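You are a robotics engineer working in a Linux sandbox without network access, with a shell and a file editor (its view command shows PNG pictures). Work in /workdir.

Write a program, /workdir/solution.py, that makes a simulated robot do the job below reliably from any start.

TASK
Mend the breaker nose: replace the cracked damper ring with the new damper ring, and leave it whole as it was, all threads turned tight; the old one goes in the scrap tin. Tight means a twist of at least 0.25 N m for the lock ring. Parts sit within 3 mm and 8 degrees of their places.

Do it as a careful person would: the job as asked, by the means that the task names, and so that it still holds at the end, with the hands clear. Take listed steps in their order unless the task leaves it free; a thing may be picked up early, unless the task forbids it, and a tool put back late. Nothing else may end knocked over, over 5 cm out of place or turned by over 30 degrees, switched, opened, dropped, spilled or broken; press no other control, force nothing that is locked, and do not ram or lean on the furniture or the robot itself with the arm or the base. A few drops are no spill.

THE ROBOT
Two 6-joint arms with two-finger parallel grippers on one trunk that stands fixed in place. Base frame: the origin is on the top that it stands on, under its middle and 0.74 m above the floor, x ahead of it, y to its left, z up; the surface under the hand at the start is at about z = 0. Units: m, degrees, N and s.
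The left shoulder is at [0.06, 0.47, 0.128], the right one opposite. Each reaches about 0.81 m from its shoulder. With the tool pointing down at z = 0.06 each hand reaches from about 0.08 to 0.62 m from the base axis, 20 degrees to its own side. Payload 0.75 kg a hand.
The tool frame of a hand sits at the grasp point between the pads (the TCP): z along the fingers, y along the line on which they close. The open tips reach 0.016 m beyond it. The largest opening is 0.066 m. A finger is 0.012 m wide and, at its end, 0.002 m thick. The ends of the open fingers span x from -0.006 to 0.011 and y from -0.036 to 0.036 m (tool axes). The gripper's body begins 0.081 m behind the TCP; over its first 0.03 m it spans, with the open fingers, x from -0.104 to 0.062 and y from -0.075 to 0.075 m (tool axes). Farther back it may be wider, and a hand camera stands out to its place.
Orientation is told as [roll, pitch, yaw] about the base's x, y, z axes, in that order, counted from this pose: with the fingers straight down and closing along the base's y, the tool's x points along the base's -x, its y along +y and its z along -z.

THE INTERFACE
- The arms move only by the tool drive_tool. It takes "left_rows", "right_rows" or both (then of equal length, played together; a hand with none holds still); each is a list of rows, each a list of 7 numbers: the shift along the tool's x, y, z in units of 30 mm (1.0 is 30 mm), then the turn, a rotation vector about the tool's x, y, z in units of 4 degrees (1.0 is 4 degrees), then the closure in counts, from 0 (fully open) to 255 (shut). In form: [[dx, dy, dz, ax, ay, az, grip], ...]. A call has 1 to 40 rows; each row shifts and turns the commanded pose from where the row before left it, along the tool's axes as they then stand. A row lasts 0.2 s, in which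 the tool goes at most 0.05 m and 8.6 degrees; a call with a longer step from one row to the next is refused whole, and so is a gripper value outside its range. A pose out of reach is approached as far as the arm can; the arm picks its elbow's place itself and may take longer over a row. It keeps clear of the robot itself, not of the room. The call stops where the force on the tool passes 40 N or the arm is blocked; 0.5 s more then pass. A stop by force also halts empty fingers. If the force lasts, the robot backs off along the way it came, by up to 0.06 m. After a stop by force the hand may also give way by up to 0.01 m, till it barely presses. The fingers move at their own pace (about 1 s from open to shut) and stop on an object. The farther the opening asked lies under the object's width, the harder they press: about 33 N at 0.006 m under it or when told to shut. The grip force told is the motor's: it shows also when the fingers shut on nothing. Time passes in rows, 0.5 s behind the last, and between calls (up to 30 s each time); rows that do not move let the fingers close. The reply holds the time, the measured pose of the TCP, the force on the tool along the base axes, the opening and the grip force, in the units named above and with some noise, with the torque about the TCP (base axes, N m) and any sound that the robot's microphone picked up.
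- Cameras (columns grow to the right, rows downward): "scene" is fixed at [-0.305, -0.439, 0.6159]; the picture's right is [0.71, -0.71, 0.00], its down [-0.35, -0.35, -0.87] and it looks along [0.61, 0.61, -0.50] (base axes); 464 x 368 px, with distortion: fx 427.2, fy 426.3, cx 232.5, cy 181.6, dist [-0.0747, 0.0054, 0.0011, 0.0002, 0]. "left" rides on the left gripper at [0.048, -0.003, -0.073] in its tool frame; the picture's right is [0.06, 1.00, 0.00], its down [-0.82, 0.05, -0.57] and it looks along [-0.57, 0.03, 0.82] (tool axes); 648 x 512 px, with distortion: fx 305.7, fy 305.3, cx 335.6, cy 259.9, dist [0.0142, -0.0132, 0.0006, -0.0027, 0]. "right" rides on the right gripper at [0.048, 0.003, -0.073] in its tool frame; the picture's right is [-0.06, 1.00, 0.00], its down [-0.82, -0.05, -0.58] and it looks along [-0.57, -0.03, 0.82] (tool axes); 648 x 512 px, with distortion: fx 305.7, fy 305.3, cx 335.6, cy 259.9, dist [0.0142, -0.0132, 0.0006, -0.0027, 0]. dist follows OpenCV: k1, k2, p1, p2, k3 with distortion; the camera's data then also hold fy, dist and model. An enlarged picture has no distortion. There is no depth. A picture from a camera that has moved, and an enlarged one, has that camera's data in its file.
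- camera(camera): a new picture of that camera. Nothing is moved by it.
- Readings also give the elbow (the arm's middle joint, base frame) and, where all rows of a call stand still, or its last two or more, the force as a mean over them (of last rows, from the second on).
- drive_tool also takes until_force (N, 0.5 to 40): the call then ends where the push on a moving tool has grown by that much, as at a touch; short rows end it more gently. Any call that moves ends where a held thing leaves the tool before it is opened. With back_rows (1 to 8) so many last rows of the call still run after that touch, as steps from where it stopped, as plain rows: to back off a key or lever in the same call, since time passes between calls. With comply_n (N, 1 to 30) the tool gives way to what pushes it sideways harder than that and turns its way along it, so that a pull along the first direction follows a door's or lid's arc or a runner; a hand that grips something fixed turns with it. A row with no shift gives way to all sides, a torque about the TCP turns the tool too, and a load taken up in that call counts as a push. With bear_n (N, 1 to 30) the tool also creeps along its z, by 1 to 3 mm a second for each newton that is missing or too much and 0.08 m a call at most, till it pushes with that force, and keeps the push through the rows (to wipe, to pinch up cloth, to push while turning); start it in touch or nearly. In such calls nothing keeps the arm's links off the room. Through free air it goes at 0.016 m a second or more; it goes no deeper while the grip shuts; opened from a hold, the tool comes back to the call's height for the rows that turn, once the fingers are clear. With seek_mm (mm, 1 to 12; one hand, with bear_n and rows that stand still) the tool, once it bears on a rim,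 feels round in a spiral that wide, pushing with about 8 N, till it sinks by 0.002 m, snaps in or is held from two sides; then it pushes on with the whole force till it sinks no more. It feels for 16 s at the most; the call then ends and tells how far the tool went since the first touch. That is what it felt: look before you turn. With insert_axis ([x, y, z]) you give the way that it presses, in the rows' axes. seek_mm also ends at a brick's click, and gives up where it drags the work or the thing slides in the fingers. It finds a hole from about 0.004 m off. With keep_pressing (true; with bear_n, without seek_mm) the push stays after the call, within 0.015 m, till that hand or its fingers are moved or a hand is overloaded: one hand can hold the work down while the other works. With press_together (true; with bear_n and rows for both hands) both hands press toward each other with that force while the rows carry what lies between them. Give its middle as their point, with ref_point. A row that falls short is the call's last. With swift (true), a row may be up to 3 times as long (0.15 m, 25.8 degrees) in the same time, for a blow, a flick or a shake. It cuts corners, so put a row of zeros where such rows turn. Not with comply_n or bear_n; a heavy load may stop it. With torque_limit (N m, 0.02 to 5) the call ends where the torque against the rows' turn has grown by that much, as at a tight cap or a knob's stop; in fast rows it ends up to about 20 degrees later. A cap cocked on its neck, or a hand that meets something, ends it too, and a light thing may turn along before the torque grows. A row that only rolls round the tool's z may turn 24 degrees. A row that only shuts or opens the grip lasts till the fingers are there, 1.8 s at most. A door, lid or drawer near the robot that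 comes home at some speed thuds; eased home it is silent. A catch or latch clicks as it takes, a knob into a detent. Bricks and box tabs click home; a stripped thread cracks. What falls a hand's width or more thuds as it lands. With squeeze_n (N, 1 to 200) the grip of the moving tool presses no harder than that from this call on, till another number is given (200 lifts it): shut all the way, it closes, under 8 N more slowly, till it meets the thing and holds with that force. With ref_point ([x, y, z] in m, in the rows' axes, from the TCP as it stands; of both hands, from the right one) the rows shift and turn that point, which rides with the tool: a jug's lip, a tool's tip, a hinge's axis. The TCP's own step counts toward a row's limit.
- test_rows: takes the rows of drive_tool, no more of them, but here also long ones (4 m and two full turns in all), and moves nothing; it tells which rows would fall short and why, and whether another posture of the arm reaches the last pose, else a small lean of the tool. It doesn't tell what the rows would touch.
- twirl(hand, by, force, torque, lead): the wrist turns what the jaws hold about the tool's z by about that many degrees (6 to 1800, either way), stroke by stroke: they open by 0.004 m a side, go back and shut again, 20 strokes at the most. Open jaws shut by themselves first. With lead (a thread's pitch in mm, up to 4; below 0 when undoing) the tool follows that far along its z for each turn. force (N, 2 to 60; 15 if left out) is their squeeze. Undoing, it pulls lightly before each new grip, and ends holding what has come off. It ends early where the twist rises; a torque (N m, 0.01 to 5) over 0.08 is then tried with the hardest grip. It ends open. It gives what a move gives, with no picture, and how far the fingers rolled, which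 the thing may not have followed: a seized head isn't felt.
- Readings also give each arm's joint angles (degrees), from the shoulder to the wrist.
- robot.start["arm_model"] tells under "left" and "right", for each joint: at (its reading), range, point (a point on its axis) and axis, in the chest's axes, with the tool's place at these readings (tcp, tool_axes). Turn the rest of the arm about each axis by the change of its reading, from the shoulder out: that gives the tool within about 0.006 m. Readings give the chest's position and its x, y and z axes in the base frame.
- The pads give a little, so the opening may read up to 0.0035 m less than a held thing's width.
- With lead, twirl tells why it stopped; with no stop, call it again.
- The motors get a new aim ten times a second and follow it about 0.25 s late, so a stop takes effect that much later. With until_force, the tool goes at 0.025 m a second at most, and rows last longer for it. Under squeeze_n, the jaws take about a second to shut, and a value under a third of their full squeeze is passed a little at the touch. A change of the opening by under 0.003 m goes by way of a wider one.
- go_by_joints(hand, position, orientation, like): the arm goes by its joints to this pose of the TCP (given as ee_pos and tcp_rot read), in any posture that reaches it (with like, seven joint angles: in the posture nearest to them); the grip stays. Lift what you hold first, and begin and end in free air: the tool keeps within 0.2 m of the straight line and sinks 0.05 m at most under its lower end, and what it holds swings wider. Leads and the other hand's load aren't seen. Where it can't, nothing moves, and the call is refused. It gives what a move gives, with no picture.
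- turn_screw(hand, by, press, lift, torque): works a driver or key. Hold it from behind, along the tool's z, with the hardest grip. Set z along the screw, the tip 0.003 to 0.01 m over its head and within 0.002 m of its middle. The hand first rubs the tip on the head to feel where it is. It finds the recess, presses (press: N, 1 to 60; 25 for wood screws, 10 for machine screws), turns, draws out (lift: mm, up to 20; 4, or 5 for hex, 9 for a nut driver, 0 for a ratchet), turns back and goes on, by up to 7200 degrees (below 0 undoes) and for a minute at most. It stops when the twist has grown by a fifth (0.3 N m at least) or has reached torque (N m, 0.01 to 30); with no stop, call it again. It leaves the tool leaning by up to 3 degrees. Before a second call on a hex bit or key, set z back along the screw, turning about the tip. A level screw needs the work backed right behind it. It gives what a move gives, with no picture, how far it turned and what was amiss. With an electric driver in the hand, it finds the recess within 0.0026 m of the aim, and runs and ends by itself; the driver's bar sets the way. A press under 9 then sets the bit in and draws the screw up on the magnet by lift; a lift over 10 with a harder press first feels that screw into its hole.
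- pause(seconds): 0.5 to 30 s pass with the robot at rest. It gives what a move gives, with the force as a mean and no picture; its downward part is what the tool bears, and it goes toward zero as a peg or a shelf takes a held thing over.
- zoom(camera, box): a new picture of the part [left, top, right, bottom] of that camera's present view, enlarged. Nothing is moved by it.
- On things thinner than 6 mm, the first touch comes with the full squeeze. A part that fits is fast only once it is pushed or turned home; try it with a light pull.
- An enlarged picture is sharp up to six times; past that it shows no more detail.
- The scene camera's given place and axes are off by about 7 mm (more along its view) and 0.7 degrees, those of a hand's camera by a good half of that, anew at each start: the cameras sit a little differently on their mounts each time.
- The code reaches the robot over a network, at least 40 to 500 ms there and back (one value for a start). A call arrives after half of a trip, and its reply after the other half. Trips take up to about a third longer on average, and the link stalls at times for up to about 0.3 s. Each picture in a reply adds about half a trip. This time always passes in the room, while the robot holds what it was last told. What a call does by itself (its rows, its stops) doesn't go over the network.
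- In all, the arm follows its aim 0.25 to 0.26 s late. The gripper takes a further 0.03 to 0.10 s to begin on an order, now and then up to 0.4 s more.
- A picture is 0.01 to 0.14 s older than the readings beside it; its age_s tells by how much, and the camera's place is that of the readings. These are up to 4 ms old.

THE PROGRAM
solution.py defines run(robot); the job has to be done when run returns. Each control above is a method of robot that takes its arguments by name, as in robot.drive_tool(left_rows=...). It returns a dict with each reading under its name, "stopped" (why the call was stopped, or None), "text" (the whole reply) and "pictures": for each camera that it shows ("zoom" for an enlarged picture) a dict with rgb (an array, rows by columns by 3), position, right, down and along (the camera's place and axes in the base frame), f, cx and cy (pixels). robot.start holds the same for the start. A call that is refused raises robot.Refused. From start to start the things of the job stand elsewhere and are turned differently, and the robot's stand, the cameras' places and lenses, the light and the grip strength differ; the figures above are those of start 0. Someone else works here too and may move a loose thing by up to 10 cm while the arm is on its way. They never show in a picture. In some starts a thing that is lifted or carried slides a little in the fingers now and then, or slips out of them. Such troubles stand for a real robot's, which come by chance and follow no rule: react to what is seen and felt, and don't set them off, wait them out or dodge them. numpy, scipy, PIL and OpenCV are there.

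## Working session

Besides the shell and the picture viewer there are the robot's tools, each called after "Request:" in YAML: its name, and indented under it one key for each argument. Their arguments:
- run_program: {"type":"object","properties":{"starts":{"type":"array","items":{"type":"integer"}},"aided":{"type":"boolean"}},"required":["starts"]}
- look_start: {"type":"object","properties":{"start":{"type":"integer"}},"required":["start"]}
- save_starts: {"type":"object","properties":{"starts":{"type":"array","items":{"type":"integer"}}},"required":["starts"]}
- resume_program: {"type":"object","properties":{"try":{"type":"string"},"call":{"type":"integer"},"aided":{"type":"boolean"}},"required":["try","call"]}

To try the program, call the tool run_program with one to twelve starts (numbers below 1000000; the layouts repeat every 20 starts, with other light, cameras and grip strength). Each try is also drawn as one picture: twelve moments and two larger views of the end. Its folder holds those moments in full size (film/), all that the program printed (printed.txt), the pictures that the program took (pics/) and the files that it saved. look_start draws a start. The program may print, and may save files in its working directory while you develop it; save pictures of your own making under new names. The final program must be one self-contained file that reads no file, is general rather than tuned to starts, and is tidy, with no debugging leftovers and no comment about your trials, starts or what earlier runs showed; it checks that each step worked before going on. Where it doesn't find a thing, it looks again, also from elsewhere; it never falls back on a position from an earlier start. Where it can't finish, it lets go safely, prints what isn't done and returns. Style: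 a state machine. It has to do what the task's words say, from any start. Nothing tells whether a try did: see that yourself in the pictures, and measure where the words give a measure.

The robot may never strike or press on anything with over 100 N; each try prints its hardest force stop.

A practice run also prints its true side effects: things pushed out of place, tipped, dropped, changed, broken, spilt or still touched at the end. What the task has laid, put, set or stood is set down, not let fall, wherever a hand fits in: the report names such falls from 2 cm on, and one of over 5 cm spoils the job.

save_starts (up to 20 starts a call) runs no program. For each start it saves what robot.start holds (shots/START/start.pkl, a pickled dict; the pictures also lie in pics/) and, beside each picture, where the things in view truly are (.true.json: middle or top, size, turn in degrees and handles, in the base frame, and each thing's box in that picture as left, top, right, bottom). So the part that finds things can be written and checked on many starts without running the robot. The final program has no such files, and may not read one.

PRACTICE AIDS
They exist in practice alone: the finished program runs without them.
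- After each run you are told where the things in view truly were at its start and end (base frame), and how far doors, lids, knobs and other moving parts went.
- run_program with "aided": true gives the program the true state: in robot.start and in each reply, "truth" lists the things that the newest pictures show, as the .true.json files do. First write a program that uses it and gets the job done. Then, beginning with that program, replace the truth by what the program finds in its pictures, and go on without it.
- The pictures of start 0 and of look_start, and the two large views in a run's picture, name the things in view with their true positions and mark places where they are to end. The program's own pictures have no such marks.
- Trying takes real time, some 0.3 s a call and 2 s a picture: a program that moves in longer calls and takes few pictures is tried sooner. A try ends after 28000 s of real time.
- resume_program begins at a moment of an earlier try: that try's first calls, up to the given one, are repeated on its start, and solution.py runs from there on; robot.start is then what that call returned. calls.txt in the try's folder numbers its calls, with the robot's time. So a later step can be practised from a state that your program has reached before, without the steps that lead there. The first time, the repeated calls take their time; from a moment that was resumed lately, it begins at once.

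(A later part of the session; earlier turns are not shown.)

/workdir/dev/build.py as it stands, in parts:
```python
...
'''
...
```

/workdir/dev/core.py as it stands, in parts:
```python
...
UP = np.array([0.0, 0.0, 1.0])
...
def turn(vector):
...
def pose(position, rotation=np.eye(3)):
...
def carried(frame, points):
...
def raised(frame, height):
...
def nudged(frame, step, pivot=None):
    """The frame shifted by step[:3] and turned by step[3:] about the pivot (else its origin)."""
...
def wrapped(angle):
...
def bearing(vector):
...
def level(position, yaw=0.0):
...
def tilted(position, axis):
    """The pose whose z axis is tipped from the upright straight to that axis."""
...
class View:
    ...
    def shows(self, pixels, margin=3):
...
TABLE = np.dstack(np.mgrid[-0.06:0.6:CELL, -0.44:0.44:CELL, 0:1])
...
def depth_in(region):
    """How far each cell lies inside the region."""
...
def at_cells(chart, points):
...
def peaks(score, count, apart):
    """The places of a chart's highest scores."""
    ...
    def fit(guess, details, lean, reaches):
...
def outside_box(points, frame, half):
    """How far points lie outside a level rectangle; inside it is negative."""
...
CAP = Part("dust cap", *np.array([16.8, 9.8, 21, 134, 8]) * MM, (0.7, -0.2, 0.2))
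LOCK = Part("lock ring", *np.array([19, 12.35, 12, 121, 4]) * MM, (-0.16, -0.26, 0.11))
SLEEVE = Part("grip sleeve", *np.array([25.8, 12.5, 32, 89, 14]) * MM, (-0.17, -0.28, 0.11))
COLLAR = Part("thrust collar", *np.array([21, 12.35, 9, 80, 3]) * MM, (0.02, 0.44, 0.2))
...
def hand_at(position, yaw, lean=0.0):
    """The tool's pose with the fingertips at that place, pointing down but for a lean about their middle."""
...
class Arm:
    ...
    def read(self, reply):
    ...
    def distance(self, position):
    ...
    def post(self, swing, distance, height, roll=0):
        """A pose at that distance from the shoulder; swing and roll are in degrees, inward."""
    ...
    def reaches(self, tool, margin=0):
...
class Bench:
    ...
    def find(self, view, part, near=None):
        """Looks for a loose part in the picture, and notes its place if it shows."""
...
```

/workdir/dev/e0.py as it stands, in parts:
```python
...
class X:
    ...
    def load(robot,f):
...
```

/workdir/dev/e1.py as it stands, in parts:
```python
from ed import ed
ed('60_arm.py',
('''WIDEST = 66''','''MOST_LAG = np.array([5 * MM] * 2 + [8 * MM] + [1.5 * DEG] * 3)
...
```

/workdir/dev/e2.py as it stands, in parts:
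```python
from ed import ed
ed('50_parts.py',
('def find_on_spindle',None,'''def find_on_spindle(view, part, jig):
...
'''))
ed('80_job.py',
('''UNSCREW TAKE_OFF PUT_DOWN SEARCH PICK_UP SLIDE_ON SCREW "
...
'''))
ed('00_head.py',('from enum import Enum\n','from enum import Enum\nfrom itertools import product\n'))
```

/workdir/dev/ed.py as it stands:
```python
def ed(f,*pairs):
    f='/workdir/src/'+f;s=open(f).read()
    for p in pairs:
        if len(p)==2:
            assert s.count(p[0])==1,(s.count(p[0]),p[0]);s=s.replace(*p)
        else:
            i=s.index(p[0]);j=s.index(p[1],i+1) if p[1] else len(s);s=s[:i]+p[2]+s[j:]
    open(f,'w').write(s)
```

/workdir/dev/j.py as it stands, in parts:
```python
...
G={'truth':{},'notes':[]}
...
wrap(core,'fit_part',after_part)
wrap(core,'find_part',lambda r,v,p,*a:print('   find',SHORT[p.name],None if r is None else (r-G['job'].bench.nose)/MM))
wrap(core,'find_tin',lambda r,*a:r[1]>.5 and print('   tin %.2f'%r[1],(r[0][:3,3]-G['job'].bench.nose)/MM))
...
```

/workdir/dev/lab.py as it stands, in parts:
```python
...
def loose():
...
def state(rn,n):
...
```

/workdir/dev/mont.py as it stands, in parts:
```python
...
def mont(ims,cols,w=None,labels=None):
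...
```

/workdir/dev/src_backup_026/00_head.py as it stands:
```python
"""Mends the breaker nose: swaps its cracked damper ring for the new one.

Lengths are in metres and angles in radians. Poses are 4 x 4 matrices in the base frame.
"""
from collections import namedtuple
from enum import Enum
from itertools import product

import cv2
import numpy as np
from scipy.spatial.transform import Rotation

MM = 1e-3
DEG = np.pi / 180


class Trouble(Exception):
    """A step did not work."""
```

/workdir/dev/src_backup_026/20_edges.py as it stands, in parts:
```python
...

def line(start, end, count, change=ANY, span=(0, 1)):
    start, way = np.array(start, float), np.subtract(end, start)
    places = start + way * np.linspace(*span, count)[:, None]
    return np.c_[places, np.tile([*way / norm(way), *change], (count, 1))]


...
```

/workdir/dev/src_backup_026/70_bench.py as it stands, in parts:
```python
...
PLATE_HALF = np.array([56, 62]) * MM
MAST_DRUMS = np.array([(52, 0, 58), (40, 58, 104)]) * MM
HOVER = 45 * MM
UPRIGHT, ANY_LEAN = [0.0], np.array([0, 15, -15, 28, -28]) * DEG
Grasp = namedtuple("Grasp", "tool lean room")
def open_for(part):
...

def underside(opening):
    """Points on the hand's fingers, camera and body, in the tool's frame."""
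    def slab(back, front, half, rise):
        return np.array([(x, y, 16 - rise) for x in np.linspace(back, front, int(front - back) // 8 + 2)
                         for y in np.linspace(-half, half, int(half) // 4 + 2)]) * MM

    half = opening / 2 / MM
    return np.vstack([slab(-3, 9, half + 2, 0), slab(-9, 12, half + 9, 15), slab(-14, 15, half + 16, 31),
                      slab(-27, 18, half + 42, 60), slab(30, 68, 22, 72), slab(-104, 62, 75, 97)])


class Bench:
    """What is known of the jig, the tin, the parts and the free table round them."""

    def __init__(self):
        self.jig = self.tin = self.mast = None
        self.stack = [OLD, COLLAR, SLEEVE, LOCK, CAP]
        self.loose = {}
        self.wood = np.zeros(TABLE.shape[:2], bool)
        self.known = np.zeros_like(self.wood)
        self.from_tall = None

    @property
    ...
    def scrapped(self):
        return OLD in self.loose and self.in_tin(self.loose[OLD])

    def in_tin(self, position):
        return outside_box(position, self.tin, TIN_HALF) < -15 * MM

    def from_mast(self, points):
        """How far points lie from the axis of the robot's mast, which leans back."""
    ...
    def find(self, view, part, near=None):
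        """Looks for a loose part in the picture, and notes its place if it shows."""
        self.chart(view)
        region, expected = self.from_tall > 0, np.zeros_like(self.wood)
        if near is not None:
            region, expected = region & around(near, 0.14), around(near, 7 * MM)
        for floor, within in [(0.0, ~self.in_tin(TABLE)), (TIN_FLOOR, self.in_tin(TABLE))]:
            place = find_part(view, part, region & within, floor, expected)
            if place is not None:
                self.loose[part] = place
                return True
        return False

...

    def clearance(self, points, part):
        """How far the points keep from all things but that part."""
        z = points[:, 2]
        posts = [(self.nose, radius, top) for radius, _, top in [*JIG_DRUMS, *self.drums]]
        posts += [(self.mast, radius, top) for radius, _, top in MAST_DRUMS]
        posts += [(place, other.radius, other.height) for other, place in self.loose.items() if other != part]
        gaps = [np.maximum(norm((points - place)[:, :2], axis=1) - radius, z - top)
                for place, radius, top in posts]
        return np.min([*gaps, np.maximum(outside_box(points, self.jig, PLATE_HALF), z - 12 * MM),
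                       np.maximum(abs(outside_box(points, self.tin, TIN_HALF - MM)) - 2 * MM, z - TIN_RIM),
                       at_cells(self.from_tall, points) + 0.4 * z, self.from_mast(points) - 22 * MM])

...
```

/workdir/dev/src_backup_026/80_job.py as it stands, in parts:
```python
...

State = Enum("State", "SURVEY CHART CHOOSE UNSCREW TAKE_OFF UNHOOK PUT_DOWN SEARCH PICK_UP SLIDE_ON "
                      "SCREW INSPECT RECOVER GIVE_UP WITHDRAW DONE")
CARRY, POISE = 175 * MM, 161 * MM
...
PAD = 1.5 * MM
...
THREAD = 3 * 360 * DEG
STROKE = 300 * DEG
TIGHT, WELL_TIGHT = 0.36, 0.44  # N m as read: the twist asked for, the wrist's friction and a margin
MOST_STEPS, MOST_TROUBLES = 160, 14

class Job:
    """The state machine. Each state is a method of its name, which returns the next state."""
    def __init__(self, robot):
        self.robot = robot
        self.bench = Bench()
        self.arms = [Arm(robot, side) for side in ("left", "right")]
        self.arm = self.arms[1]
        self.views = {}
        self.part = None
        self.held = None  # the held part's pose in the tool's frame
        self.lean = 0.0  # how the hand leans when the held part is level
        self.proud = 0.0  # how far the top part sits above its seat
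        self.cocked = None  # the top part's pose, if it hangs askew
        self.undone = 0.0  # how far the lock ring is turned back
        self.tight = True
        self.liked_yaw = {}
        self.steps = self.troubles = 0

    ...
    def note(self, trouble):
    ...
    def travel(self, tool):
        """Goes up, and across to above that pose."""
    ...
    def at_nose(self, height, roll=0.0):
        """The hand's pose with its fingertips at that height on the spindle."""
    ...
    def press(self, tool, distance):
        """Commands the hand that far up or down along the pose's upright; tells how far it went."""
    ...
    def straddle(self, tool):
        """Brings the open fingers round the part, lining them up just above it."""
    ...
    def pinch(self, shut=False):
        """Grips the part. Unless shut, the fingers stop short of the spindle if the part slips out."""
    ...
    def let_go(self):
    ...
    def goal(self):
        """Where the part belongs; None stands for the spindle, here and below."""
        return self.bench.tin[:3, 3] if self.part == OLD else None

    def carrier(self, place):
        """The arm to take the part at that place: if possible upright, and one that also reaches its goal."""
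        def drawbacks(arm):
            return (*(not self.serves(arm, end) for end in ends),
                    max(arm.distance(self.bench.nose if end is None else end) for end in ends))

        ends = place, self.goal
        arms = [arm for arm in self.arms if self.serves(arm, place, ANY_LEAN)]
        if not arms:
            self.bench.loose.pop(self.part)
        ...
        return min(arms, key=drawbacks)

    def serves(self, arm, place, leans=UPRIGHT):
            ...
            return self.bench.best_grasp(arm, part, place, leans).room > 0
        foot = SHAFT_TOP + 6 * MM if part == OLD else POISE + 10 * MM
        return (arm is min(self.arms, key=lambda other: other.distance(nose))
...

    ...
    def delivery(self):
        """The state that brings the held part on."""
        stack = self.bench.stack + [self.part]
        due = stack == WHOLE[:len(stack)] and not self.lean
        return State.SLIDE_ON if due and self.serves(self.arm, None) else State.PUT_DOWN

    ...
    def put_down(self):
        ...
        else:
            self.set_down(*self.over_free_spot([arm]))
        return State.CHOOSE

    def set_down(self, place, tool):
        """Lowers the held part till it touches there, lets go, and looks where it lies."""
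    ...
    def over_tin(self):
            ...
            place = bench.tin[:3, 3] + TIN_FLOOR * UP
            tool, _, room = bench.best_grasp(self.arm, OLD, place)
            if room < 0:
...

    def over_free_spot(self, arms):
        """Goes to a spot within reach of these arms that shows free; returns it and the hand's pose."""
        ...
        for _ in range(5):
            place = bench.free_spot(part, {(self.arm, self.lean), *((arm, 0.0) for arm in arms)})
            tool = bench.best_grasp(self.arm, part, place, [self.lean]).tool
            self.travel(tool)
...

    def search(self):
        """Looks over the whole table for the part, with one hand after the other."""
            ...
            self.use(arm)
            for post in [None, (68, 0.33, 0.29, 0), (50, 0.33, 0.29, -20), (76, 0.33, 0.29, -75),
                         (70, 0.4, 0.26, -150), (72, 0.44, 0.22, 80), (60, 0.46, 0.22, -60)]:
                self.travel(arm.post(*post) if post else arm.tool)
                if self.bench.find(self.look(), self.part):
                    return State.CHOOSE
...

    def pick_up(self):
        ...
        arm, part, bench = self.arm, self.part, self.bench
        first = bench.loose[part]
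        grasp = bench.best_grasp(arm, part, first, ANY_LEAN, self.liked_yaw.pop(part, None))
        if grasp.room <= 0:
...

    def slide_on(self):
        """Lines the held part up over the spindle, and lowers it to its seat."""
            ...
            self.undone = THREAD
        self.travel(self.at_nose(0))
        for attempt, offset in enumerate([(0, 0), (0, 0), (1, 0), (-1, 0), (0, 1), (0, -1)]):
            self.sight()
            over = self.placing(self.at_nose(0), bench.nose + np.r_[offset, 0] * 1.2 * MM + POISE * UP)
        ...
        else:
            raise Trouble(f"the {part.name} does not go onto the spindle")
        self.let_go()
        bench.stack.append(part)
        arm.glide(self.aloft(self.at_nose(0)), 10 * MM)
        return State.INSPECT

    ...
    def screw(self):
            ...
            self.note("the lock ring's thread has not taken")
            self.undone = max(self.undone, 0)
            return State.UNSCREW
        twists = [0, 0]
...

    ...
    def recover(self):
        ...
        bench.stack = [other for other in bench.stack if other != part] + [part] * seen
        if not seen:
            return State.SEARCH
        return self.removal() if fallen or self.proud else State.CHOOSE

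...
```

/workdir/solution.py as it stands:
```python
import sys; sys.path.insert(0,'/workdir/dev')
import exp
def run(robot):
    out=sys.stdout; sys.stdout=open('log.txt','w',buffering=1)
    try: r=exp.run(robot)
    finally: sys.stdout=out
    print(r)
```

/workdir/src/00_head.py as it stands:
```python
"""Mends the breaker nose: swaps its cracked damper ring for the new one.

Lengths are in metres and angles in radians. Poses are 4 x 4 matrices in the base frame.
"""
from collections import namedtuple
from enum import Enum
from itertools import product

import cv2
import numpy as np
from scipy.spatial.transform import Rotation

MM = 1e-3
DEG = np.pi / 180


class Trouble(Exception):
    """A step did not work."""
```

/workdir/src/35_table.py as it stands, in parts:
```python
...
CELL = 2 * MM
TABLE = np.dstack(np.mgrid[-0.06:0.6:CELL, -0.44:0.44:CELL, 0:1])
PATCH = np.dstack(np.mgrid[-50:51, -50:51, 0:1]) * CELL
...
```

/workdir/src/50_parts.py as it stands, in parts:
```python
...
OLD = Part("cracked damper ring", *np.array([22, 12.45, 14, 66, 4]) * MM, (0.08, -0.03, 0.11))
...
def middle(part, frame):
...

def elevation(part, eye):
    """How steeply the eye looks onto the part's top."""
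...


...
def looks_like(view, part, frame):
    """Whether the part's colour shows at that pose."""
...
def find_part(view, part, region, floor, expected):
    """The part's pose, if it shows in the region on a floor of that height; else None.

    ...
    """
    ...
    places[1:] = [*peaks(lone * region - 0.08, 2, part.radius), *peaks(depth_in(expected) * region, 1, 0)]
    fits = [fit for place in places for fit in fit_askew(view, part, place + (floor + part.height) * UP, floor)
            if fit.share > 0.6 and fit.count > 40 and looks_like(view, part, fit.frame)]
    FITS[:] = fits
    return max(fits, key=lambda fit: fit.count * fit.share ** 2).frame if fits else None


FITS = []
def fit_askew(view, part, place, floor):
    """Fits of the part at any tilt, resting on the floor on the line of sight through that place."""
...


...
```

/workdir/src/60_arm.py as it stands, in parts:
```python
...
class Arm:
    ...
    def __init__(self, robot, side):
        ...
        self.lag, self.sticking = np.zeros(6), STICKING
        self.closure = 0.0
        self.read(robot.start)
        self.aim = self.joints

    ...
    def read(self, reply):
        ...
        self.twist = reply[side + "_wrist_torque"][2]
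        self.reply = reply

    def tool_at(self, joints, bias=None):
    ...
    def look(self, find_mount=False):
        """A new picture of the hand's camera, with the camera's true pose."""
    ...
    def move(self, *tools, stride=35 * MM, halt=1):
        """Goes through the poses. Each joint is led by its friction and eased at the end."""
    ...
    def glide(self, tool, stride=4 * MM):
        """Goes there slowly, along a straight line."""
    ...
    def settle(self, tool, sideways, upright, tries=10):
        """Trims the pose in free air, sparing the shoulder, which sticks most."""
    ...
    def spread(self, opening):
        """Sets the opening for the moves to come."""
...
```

```bash
cd /workdir/dev; python3 - <<'E'
from ed import ed
ed('50_parts.py',("def elevation(",'''def topped(part, frame, way):
    """The part's pose, counting as its top that end which looks this way."""
    axis = frame[:3, 2] * np.copysign(1, frame[:3, 2] @ way)
    return tilted(middle(part, frame), axis) @ pose(-part.height / 2 * UP)


def elevation('''))
ed('70_bench.py',
 ("np.array([0, 15, -15, 28, -28])","np.array([0, 15, -15, 28, -28, 45, -45])"),
 ('''    """Points on the hand's fingers, camera and body, in the tool's frame."""''','''    """Points on the hand's fingers, rail, camera, bracket and wrist, in the tool's frame."""'''),
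 ("    return np.vstack([slab(-3, 9","\n\n\nclass Bench",'''    return np.vstack([slab(-3, 9, half + 2, 0), slab(-9, 14, half + 9, 15), slab(-14, 19, half + 16, 31),
                      slab(-27, 29, half + 28, 60), slab(-24, 24, 78, 90), slab(30, 66, 12, 86),
                      slab(-36, 36, 46, 100), slab(-104, -36, 25, 112), slab(-117, -104, 25, 126),
                      slab(-38, 38, 38, 160), slab(-42, 42, 42, 195)])'''),
 ("        self.loose = {}\n","        self.loose = {}  # the poses of the parts that lie about\n        self.tried = []  # the hand's poses that have not got hold of a loose part\n"),
 ("self.in_tin(self.loose[OLD])","self.in_tin(self.place_of(OLD))"),
 ("    def in_tin(",'''    def place_of(self, part):
        return middle(part, self.loose[part])

    def in_tin('''),
 ('notes its place if it shows."""\n        self.chart','notes its pose if it shows."""\n        self.chart'),
 ('''            place = find_part(view, part, region & within, floor, expected)
            if place is not None:
                self.loose[part] = place
''','''            frame = find_part(view, part, region & within, floor, expected)
            if frame is not None:
                self.loose[part] = frame
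'''),
 ("    def clearance(",None,'''    def clearance(self, arm, tool, part):
        """How far the hand at that pose, and its forearm, keep from all things but that part."""
        points, wrist = carried(tool, underside(open_for(part))), carried(tool, -0.2 * UP)
        z, forearm = points[:, 2], np.linspace(wrist, arm.shoulder + wrist * UP, 25)
        posts = [(self.nose, radius, top) for radius, _, top in [*JIG_DRUMS, *self.drums]]
        posts += [(self.mast, radius, top) for radius, _, top in MAST_DRUMS]
        posts += [(self.place_of(other), other.radius, 2 * self.place_of(other)[2])
                  for other in self.loose if other != part]
        gaps = [np.maximum(norm((points - place)[:, :2], axis=1) - radius, z - top)
                for place, radius, top in posts]
        gaps += [np.maximum(outside_box(points, self.jig, PLATE_HALF), z - 12 * MM),
                 np.maximum(abs(outside_box(points, self.tin, TIN_HALF - MM)) - 2 * MM, z - TIN_RIM),
                 at_cells(self.from_tall, points) + 0.4 * z, self.from_mast(points) - 22 * MM,
                 self.from_mast(forearm) - 69 * MM, norm(forearm - self.nose - SPINDLE_TOP * UP, axis=1) - 48 * MM]
        return np.hstack(gaps).min()

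    def best_grasp(self, arm, part, frame, leans=UPRIGHT, liked_yaw=None, sway=0.0):
        """The hand's pose at a part that lies so, with the first lean that keeps clear of other things.

        The hand is also free to sway that far to both sides. The lean told is that against the part.
        """
        outward = arm.outward(frame[:3, 3])
        liked_yaw = outward if liked_yaw is None else liked_yaw
        best = Grasp(None, 0, -1)
        for lean in leans:
            trials = []
            for yaw in [liked_yaw, *(outward + np.arange(-150, 151, 10) * DEG)]:
                top = topped(part, frame, -hand_at(0 * UP, yaw, lean)[:3, 2])
                ahead, aside, up = turn(-yaw * UP) @ top[:3, 2]
                against = lean - np.arctan2(ahead, up)
                if abs(aside) < 0.1 and abs(against) < 52 * DEG:
                    tools = [hand_at(carried(top, part.pinch * UP), yaw, lean + more)
                             for more in sorted({0, sway, -sway}, key=abs)]
                    room = min(self.clearance(arm, tool, part) for tool in tools)
                    trials.append((min(room, 20 * MM) - 2 * MM * abs(wrapped(yaw - liked_yaw)), room, against, tools))
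            for _, room, against, tools in sorted(trials, key=lambda trial: -trial[0]):
                if room > best.room and all(self.allows(arm, tool) for tool in tools):
                    best = Grasp(tools[0], against, room)
                    break
            if best.room > (8 if lean else 2) * MM:
                break
        return best

    def allows(self, arm, tool):
        """Whether the arm can come down to that pose, and has not tried much the same in vain."""
        ways = [gap(tool, other) for other in self.tried]
        return (all(norm(way[:3]) > 10 * MM or norm(way[3:]) > 14 * DEG for way in ways)
                and arm.reaches(tool) and arm.reaches(raised(tool, HOVER)))

    def free_spot(self, part, hands, sway):
        """A place on the bare table, near the nose, that these hands (arm and lean) get at."""
        room = [depth_in(self.wood) - part.radius - 4 * MM, outside_box(TABLE, self.tin, TIN_HALF) - 37 * MM,
                self.from_tall - 47 * MM, self.from_mast(TABLE) - 122 * MM]
        room += [norm((TABLE - self.place_of(other))[..., :2], axis=2) - part.radius - other.radius - 24 * MM
                 for other in self.loose]
        cost = norm((TABLE - self.nose)[..., :2], axis=2)
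        for arm in {arm for arm, _ in hands}:
            cost += 0.8 * np.maximum(abs(arm.distance(TABLE) - 0.39), 0.05)
        for spare in (18 * MM, 6 * MM):
            for place in peaks((np.min(room, 0) > spare) / cost, 60, 12 * MM):
                grasps = (self.best_grasp(arm, part, pose(place), [lean], sway=sway) for arm, lean in hands)
                if all(grasp.room > spare for grasp in grasps):
                    return place
        raise Trouble(f"there is no free place for the {part.name}")
'''),
 ("def underside(","@cache\ndef underside("))
ed('00_head.py',("from itertools","from functools import cache\nfrom itertools"))
E
cat t35_0.txt t35_1.txt | grep -c done; cat t35_0.txt t35_1.txt | awk '$(NF-1)>0.7 && !/done/'
```

```text
3
020_start124 28 new damper ring d12 t6 0.83 52
020_start123 15 lock ring d48 t98 0.94 48
020_start127 22 lock ring d49 t93 0.87 45
```

```bash
cd /workdir/dev; python3 - <<'E'
from ed import ed
ed('80_job.py',
 ('''PUT_DOWN SEARCH PICK_UP SLIDE_ON "
                      "SCREW''','''PUT_DOWN TURN_OVER SEARCH "
                      "PICK_UP SLIDE_ON SCREW'''),
 ("STROKE = 300 * DEG\n","STROKE = 300 * DEG\nSWAY = 45 * DEG\n"),
 ("        self.liked_yaw = {}\n","        self.fallen = set()  # parts that have slipped, and so may lie either way up\n        self.upended = False  # whether the part has proved to be upside down\n        self.liked_yaw = {}\n"),
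 ("return self.bench.tin[:3, 3] if self.part == OLD else None","return self.bench.tin if self.part == OLD else None"),
 ("    def carrier(","        foot = SHAFT_TOP + 6 * MM if",'''    def carrier(self, frame):
        """The arm to take the part from that pose: if possible upright, and one that also reaches its goal."""
        def drawbacks(arm):
            return (*(not self.serves(arm, end) for end in ends),
                    max(arm.distance(self.bench.nose if end is None else end[:3, 3]) for end in ends))

        ends = frame, self.goal
        arms = [arm for arm in self.arms if self.serves(arm, frame, ANY_LEAN)]
        if not arms:
            self.bench.loose.pop(self.part)
            self.bench.tried.clear()
            raise Trouble(f"no hand gets at the {self.part.name}")
        return min(arms, key=drawbacks)

    def serves(self, arm, frame, leans=UPRIGHT):
        """Whether the arm can take or leave the part at that pose."""
        nose, part = self.bench.nose, self.part
        if frame is not None:
            return self.bench.best_grasp(arm, part, frame, leans).room > 0
'''),
 ("and not self.lean\n        return State.SLIDE_ON","and not self.lean and not self.upended\n        return State.SLIDE_ON"),
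 ('''            self.set_down(*self.over_free_spot([arm]))
        return State.CHOOSE''','''            self.set_down(*self.over_free_spot([arm], SWAY * self.upended))
        return State.TURN_OVER if self.upended and part in self.bench.loose else State.CHOOSE'''),
 ("bench.best_grasp(self.arm, OLD, place)","bench.best_grasp(self.arm, OLD, pose(place))"),
 ("def over_free_spot(self, arms):","def over_free_spot(self, arms, sway=0.0):"),
 ("for arm in arms)})\n            tool = bench.best_grasp(self.arm, part, place, [self.lean]).tool","for arm in arms)}, sway)\n            tool = bench.best_grasp(self.arm, part, pose(place), [self.lean], sway=sway).tool"),
 ("    def search(self)",'''    def turn_over(self):
        """Turns the part over where it lies: a quarter turn onto its side, a new grip, and another."""
        arm, part, bench = self.arm, self.part, self.bench
        self.upended = False
        tool, _, room = bench.best_grasp(arm, part, bench.loose[part], UPRIGHT, arm.yaw, SWAY)
        if room <= 0:
            raise Trouble(f"there is no room to turn the {part.name} over")
        place, on_side = bench.place_of(part), part.radius - part.height / 2
        first, last = (nudged(tool, np.r_[0 * UP, lean * tool[:3, 1]], place) for lean in (SWAY, -SWAY))
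        arm.move(raised(first, HOVER))
        for before, after in [(0, on_side), (on_side, 0)]:
            self.straddle(raised(first, before))
            self.pinch()
            arm.move(*(raised(step, 20 * MM) for step in (first, tool, last)))
            arm.settle(raised(last, after + 3 * MM), 2 * MM, 1.5 * MM)
            self.press(last, -4 * MM)
            self.let_go()
            arm.move(raised(tool, after or HOVER))
        bench.find(self.look(), part, place)
        return State.CHOOSE

    def search(self)'''),
 ("        first = bench.loose[part]\n","    def slide_on",'''        place, axis = bench.place_of(part), bench.loose[part][:3, 2]
        grasp = bench.best_grasp(arm, part, bench.loose[part], ANY_LEAN, self.liked_yaw.pop(part, None))
        if grasp.room <= 0:
            return State.CHOOSE
        bench.tried.append(grasp.tool)
        arm.spread(open_for(part))
        self.travel(grasp.tool)
        tool = grasp.tool
        for hovering in (False, True) if axis[2] == 1 else (True,):
            if hovering:
                arm.move(raised(tool, HOVER))
            if not bench.find(self.look(), part, place) and hovering:
                del bench.loose[part]
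                self.liked_yaw[part] = arm.yaw + 100 * DEG
                return State.SEARCH
            shift = bench.place_of(part) - place
            if norm(shift) > 12 * MM or abs(axis @ bench.loose[part][:3, 2]) < np.cos(10 * DEG):
                bench.tried.pop()
                return State.CHOOSE
            tool = pose(shift) @ grasp.tool @ pose([-PAD, 0, 0])
        self.straddle(tool)
        self.pinch()
        self.held = inverse(arm.tool) @ topped(part, bench.loose.pop(part), -tool[:3, 2])
        self.lean = grasp.lean
        bench.tried.clear()
        arm.glide(raised(tool, HOVER), 10 * MM)
        return self.delivery()

'''),
 ("        self.travel(self.at_nose(0))\n        for attempt","        self.travel(self.at_nose(0))\n        arm.snapped = False\n        for attempt"),
 ('''does not go onto the spindle")
        self.let_go()''','''does not go onto the spindle")
        if part == CAP and part in self.fallen and not arm.snapped:
            self.upended = True
            raise Trouble("the dust cap does not snap on")
        self.let_go()'''),
 ("            self.undone = max(self.undone, 0)\n","            self.undone, self.upended = max(self.undone, 0), LOCK in self.fallen\n"),
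 ('''        if not seen:
            return State.SEARCH''','''        if fallen:
            self.fallen.add(part)
            self.upended = False
        if not seen:
            return State.SEARCH'''))
ed('60_arm.py',("        self.closure = 0.0\n","        self.closure, self.snapped = 0.0, False\n"),
 ("        self.reply = reply\n","        self.snapped |= \"snap\" in reply[\"text\"]\n        self.reply = reply\n"))
E
python3 - <<'E'
import pickle
s=pickle.load(open('/workdir/runs/026_start156/log.pkl','rb'));print(s[3].keys())
E
cat t35_0.txt t35_1.txt | grep -c done; cat t35_0.txt t35_1.txt | awk '$(NF-1)>0.7 && !/done/'; python3 mont.py m1.png 10 160 fp/*.png
```

```text
dict_keys(['stopped', 'text', 't', 'left_ee_pos', 'left_tcp_rot', 'left_force', 'left_wrist_torque', 'left_grip_width', 'left_gripper_force', 'left_joint angles', 'left_elbow', 'right_ee_pos', 'right_tcp_rot', 'right_force', 'right_wrist_torque', 'right_grip_width', 'right_gripper_force', 'right_joint angles', 'right_elbow', 'chest position', 'chest axes', 'pictures', 'arm_model'])
4
020_start124 28 new damper ring d12 t6 0.83 52
020_start128 22 lock ring d49 t92 0.90 47
020_start128 22 grip sleeve d435 t25 0.74 45
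020_start123 15 lock ring d48 t98 0.94 48
020_start127 22 lock ring d49 t93 0.87 45
020_start129 9 lock ring d49 t94 0.74 56
```

View /workdir/dev/m1.png

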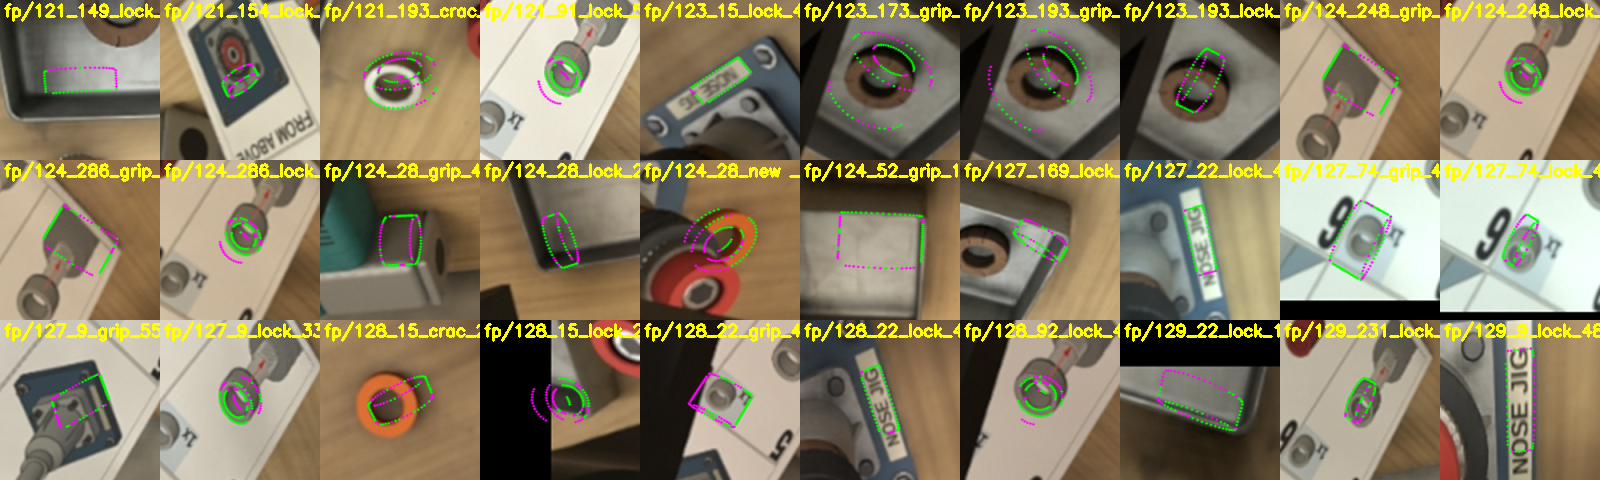

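```bash
cd /workdir/dev; pkill -f t35.py; cat t35_0.txt t35_1.txt | awk '!/done/{m=$NF*$(NF-1)^2; if(m>36) print m,$0}'; python3 - <<'E'
from ed import ed
ed('50_parts.py',("    fits = [fit for place in places for fit","def fit_askew",'''    fits = [fit for place in places for fit in fit_askew(view, part, place + (floor + part.height) * UP, floor)
            if evidence(fit) > 45 and looks_like(view, part, fit.frame)]
    return max(fits, key=evidence).frame if fits else None


'''))
ed('20_edges.py',("def line(","def evidence(fit):\n    return fit.count * fit.share ** 2\n\n\ndef line("))
E
python3 build.py; cat > t36.py <<'E'
from lab import *
ims=[];lb=[]
for rn in ['020_start121','020_start123','020_start124','020_start127','020_start128','020_start129','020_start130','020_start72','020_start77','019_start76','019_start78','019_start79']:
    b=state(rn,260).bench;run,L=load('/workdir/runs/'+rn);T={t['name']:t for e in L[::-1] for t in e[3].get('truth') or [] if 'centre' in t}
    im=np.zeros((*b.wood.shape,3),'u1');im[b.from_tall>0]=70;im[b.known]=130;im[b.wood]=(90,150,200);im[b.from_tall<=0,2]=120
    t=T['breaker leaflet'];F=level(np.array(t['centre'])-T['dust cap']['centre']+b.nose,t['yaw']*DEG)
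    im[abs(outside_box(TABLE,F,np.array(t['size'][:2])/2))<2*MM]=(0,255,0);ims.append(im);lb.append(rn[4:])
print(t)
cv2.imwrite('m1.png',mont(ims,4,400,lb))
E
python3 t36.py
```

```text
38.07 020_start128 22 lock ring d49 t92 0.90 47
42.4128 020_start123 15 lock ring d48 t98 0.94 48Traceback (most recent call last):
  File "/workdir/dev/t36.py", line 5, in <module>
    im=np.zeros((*b.wood.shape,3),'u1');im[b.from_tall>0]=70;im[b.known]=130;im[b.wood]=(90,150,200);im[b.from_tall<=0,2]=120
                                                                ^^^^^^^
AttributeError: 'Bench' object has no attribute 'known'
```

View /workdir/dev/m1.png

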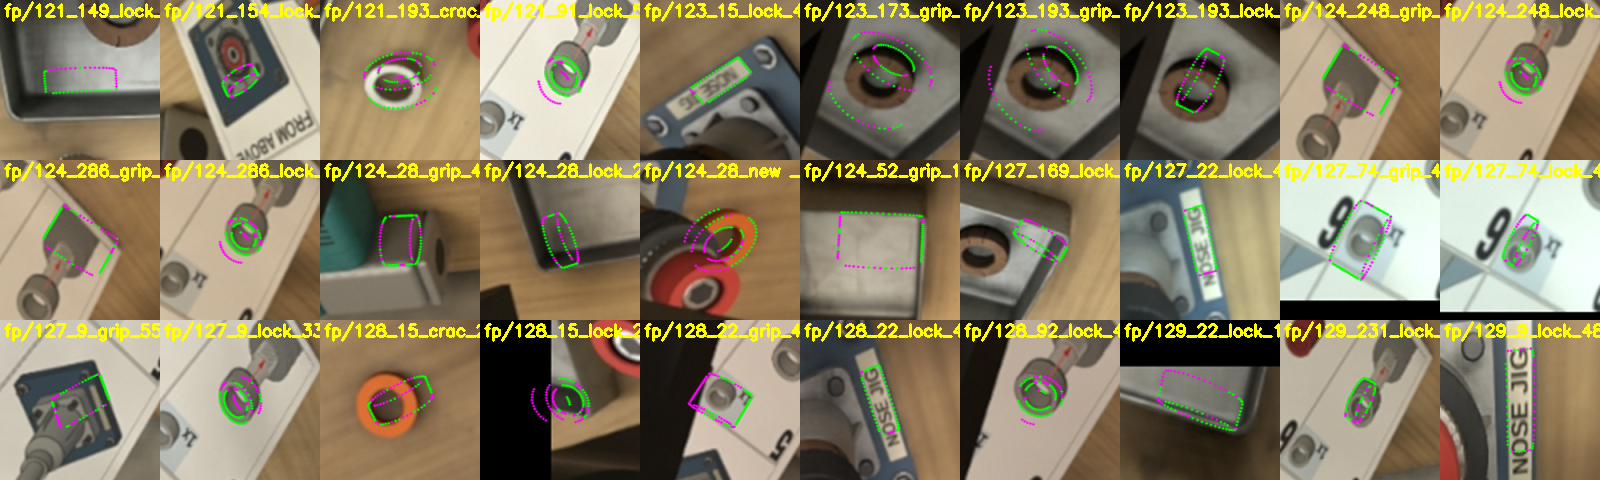

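```bash
cd /workdir/dev; sed -i "s/'019_start76','019_start78','019_start79'/'022_start140','022_start154','022_start143'/" t36.py; rm m1.png; python3 t36.py
```

```text
{'name': 'breaker leaflet', 'centre': [0.493, 0.121, 0.133], 'size': [0.42, 0.193, 0.265], 'yaw': -92.0, 'tilt': 0, 'foot_top_z': [0.0, 0.265]}
```

View /workdir/dev/m1.png

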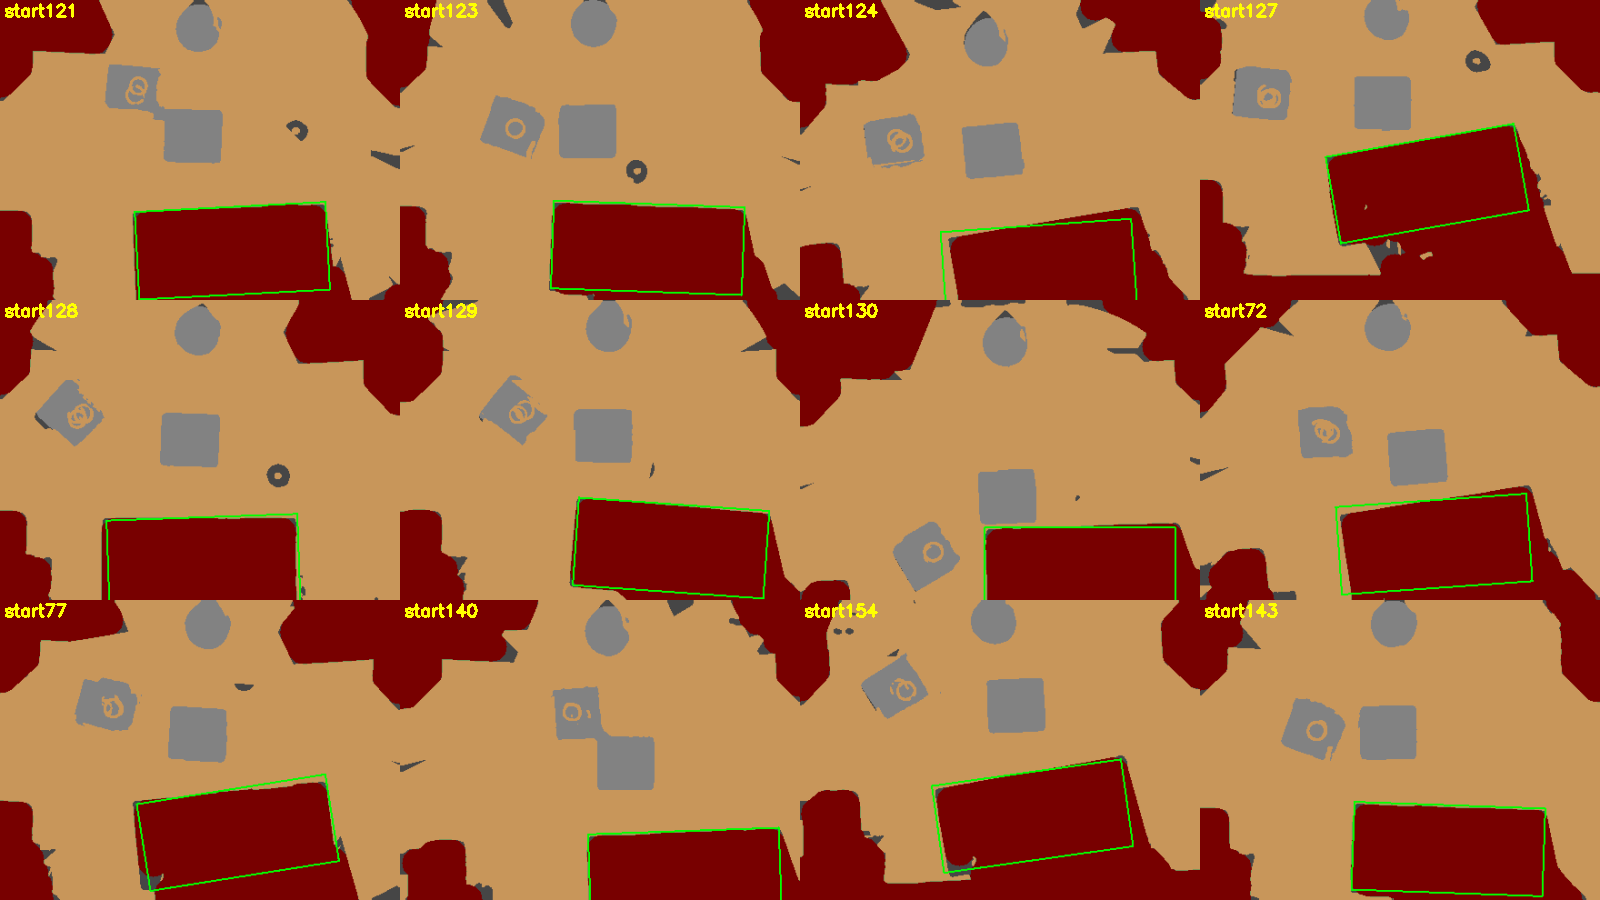

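```bash
cd /workdir/dev; python3 - <<'E'
from ed import ed
ed('35_table.py',("-0.06:0.6:CELL, -0.44:0.44:CELL","-0.12:0.6:CELL, -0.54:0.54:CELL"))
ed('80_job.py',("            for post in [None, (68","                self.travel(arm.post(*post)",'''            for post in [None, (68, 0.33, 0.29, 0), (50, 0.33, 0.29, -20), (76, 0.33, 0.29, -75),
                         (70, 0.4, 0.26, -150), (72, 0.44, 0.22, 80), (85, 0.33, 0.29, 110),
                         (60, 0.46, 0.22, -60), (25, 0.33, 0.29, -80)]:
'''))
E
cat > x_flip.py <<'E'

# experiment: parts are flipped or left on their sides when first parked
plain_put,plain_let=core.Job.put_down,core.Job.let_go
def put(job):
    if 'mode' not in G: G['mode']=int(abs(G['robot'].start['right_ee_pos'][0]*1e4))%2;G['done']=set();note('MODE %s'%['flip','side'][G['mode']])
    if job.part not in G['done'] and job.part in([CAP,LOCK],[CAP,LOCK,SLEEVE,COLLAR])[G['mode']]:
        G['done'].add(job.part);job.upended=True;job.fallen.add(job.part);G['abort']=G['mode']
    return plain_put(job)
def let(job):
    plain_let(job)
    if sys._getframe(1).f_code.co_name=='turn_over' and G.get('abort'):
        G['abort']=0;job.troubles-=1;del job.bench.loose[job.part];raise Trouble('stopped: slip')
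core.Job.put_down,core.Job.let_go=put,let
E
cd ..; python3 dev/build.py dev/j.py dev/x_flip.py; python3 dev/chk.py; for s in 156 157 158 159 160 161 163 164 166; do python3 -c "
import pickle;s=pickle.load(open('runs/026_start$s/log.pkl','rb'))[3];print($s,int(abs(s['right_ee_pos'][0]*1e4))%2,end='; ')"; done
```

```text
undefined []
unused ['_', '__init__', 'choose', 'give_up', 'inspect', 'pick_up', 'put_down', 'recover', 'screw', 'search', 'survey', 'take_off', 'turn_over', 'unhook', 'unscrew', 'withdraw']
long [530, 555, 602, 733, 1050, 1071, 1326, 1459]
156 1; 157 1; 158 1; 159 0; 160 0; 161 0; 163 1; 164 1; 166 0; 
```

Request:
run_program:
  starts: [156,158,159,160]
  aided: true

```text
start 156: the program ran to its end; ended at 58 s after 30 calls; force stops 0; side effects: none; picture: runs/029_start156/film.png
truly, at the start (base frame, m): new damper ring middle [0.295, 0.205, 0.007], turned -72.0 degrees; grip sleeve middle [0.285, 0.04, 0.105], turned -90.0 degrees; lock ring middle [0.285, 0.04, 0.127], turned -90.0 degrees; dust cap middle [0.285, 0.04, 0.145], turned -90.0 degrees; cracked damper ring middle [0.285, 0.04, 0.073], turned -90.0 degrees; scrap tin top [0.233, -0.143, 0.004], turned -64.0 degrees; breaker leaflet middle [0.491, 0.0, 0.133], turned -87.0 degrees; scrap tin middle [0.233, -0.143, 0.018], turned -64.0 degrees
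truly, at the end (base frame, m): new damper ring middle [0.295, 0.205, 0.007], turned -72.0 degrees; grip sleeve middle [0.285, 0.04, 0.105], turned -90.0 degrees; lock ring middle [0.285, 0.04, 0.127], turned -90.0 degrees; dust cap middle [0.285, 0.04, 0.145], turned -90.0 degrees; cracked damper ring middle [0.285, 0.04, 0.073], turned -90.0 degrees; scrap tin top [0.233, -0.143, 0.004], turned -64.0 degrees; scrap tin middle [0.233, -0.143, 0.018], turned -64.0 degrees; breaker leaflet middle [0.491, 0.0, 0.133], turned -87.0 degrees; demolition breaker middle [0.539, -0.374, 0.04], turned -90.0 degrees
calls 30 t 57 real 74 ['30 CRASH MM)) ~^~~~~~~~~~~~~~~~~~~~ ValueError: operands could not be broadcast together with shapes (4,4) (3,)']

start 158: the program ran to its end; ended at 58 s after 30 calls; force stops 0; side effects: none; picture: runs/029_start158/film.png
truly, at the start (base frame, m): new damper ring middle [0.114, -0.018, 0.007], turned 36.0 degrees; grip sleeve middle [0.235, -0.01, 0.105], turned -90.0 degrees; lock ring middle [0.235, -0.01, 0.127], turned -90.0 degrees; dust cap middle [0.235, -0.01, 0.145], turned -90.0 degrees; cracked damper ring middle [0.235, -0.01, 0.073], turned -90.0 degrees; scrap tin top [0.174, -0.243, 0.004], turned -123.0 degrees; scrap tin middle [0.174, -0.243, 0.018], turned -123.0 degrees; breaker leaflet middle [0.481, 0.039, 0.133], turned -85.0 degrees; demolition breaker middle [0.489, -0.424, 0.04], turned -90.0 degrees
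truly, at the end (base frame, m): new damper ring middle [0.114, -0.018, 0.007], turned 36.0 degrees; thrust collar middle [0.235, -0.01, 0.084], turned -90.0 degrees; grip sleeve middle [0.235, -0.01, 0.105], turned -90.0 degrees; lock ring middle [0.235, -0.01, 0.127], turned -90.0 degrees; dust cap middle [0.235, -0.01, 0.145], turned -90.0 degrees; cracked damper ring middle [0.235, -0.01, 0.073], turned -90.0 degrees; scrap tin top [0.174, -0.243, 0.004], turned -123.0 degrees; scrap tin middle [0.174, -0.243, 0.018], turned -123.0 degrees; breaker leaflet middle [0.481, 0.039, 0.133], turned -85.0 degrees; demolition breaker middle [0.489, -0.424, 0.04], turned -90.0 degrees
calls 30 t 58 real 75 ['30 CRASH MM)) ~^~~~~~~~~~~~~~~~~~~~ ValueError: operands could not be broadcast together with shapes (4,4) (3,)']

start 159: the program ran to its end; ended at 53 s after 30 calls; force stops 0; side effects: none; picture: runs/029_start159/film.png
truly, at the start (base frame, m): new damper ring middle [0.212, -0.129, 0.007], turned -162.0 degrees; grip sleeve middle [0.235, -0.01, 0.105], turned -90.0 degrees; lock ring middle [0.235, -0.01, 0.127], turned -90.0 degrees; dust cap middle [0.235, -0.01, 0.145], turned -90.0 degrees; cracked damper ring middle [0.235, -0.01, 0.073], turned -90.0 degrees; scrap tin top [0.192, -0.255, 0.004], turned -91.0 degrees; demolition breaker middle [0.489, -0.424, 0.04], turned -90.0 degrees; scrap tin middle [0.192, -0.255, 0.018], turned -91.0 degrees; breaker leaflet middle [0.432, 0.112, 0.133], turned -88.0 degrees
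truly, at the end (base frame, m): new damper ring middle [0.212, -0.129, 0.007], turned -162.0 degrees; thrust collar middle [0.235, -0.01, 0.084], turned -90.0 degrees; grip sleeve middle [0.235, -0.01, 0.105], turned -90.0 degrees; lock ring middle [0.235, -0.01, 0.127], turned -90.0 degrees; dust cap middle [0.235, -0.01, 0.145], turned -90.0 degrees; cracked damper ring middle [0.235, -0.01, 0.073], turned -90.0 degrees; scrap tin top [0.192, -0.255, 0.004], turned -91.0 degrees; scrap tin middle [0.192, -0.255, 0.018], turned -91.0 degrees; breaker leaflet middle [0.432, 0.112, 0.133], turned -88.0 degrees; demolition breaker middle [0.489, -0.424, 0.04], turned -90.0 degrees
calls 30 t 52 real 70 ['30 CRASH MM)) ~^~~~~~~~~~~~~~~~~~~~ ValueError: operands could not be broadcast together with shapes (4,4) (3,)']

start 160: the program ran to its end; ended at 56 s after 30 calls; force stops 0; side effects: none; picture: runs/029_start160/film.png
truly, at the start (base frame, m): new damper ring middle [0.289, 0.136, 0.007], turned 169.0 degrees; grip sleeve middle [0.285, 0.04, 0.105], turned -90.0 degrees; lock ring middle [0.285, 0.04, 0.127], turned -90.0 degrees; dust cap middle [0.285, 0.04, 0.145], turned -90.0 degrees; cracked damper ring middle [0.285, 0.04, 0.073], turned -90.0 degrees; scrap tin top [0.175, -0.059, 0.004], turned -86.0 degrees; breaker leaflet middle [0.532, 0.169, 0.133], turned -88.0 degrees; demolition breaker middle [0.539, -0.374, 0.04], turned -90.0 degrees; scrap tin middle [0.175, -0.059, 0.018], turned -86.0 degrees
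truly, at the end (base frame, m): new damper ring middle [0.289, 0.136, 0.007], turned 169.0 degrees; grip sleeve middle [0.285, 0.04, 0.105], turned -90.0 degrees; lock ring middle [0.285, 0.04, 0.127], turned -90.0 degrees; dust cap middle [0.285, 0.04, 0.145], turned -90.0 degrees; cracked damper ring middle [0.285, 0.04, 0.073], turned -90.0 degrees; scrap tin top [0.175, -0.059, 0.004], turned -86.0 degrees; scrap tin middle [0.175, -0.059, 0.018], turned -86.0 degrees; breaker leaflet middle [0.532, 0.169, 0.133], turned -88.0 degrees; demolition breaker middle [0.539, -0.374, 0.04], turned -90.0 degrees
calls 30 t 56 real 74 ['30 CRASH MM)) ~^~~~~~~~~~~~~~~~~~~~ ValueError: operands could not be broadcast together with shapes (4,4) (3,)']
```

```bash
cd /workdir; python3 - <<'E'
s=open('dev/j.py').read()
s=s.replace("None if r is None else (r-G['job'].bench.nose)/MM))","None if r is None else (middle(p,r)-G['job'].bench.nose)/MM,'' if r is None or r[2,2]==1 else 'tilt %.0f to %.0f'%(np.arccos(r[2,2])/DEG,bearing(r[:,2])/DEG)))")
open('dev/j.py','w').write(s)
E
python3 dev/build.py dev/j.py dev/x_flip.py
```

```text
(no output)
```

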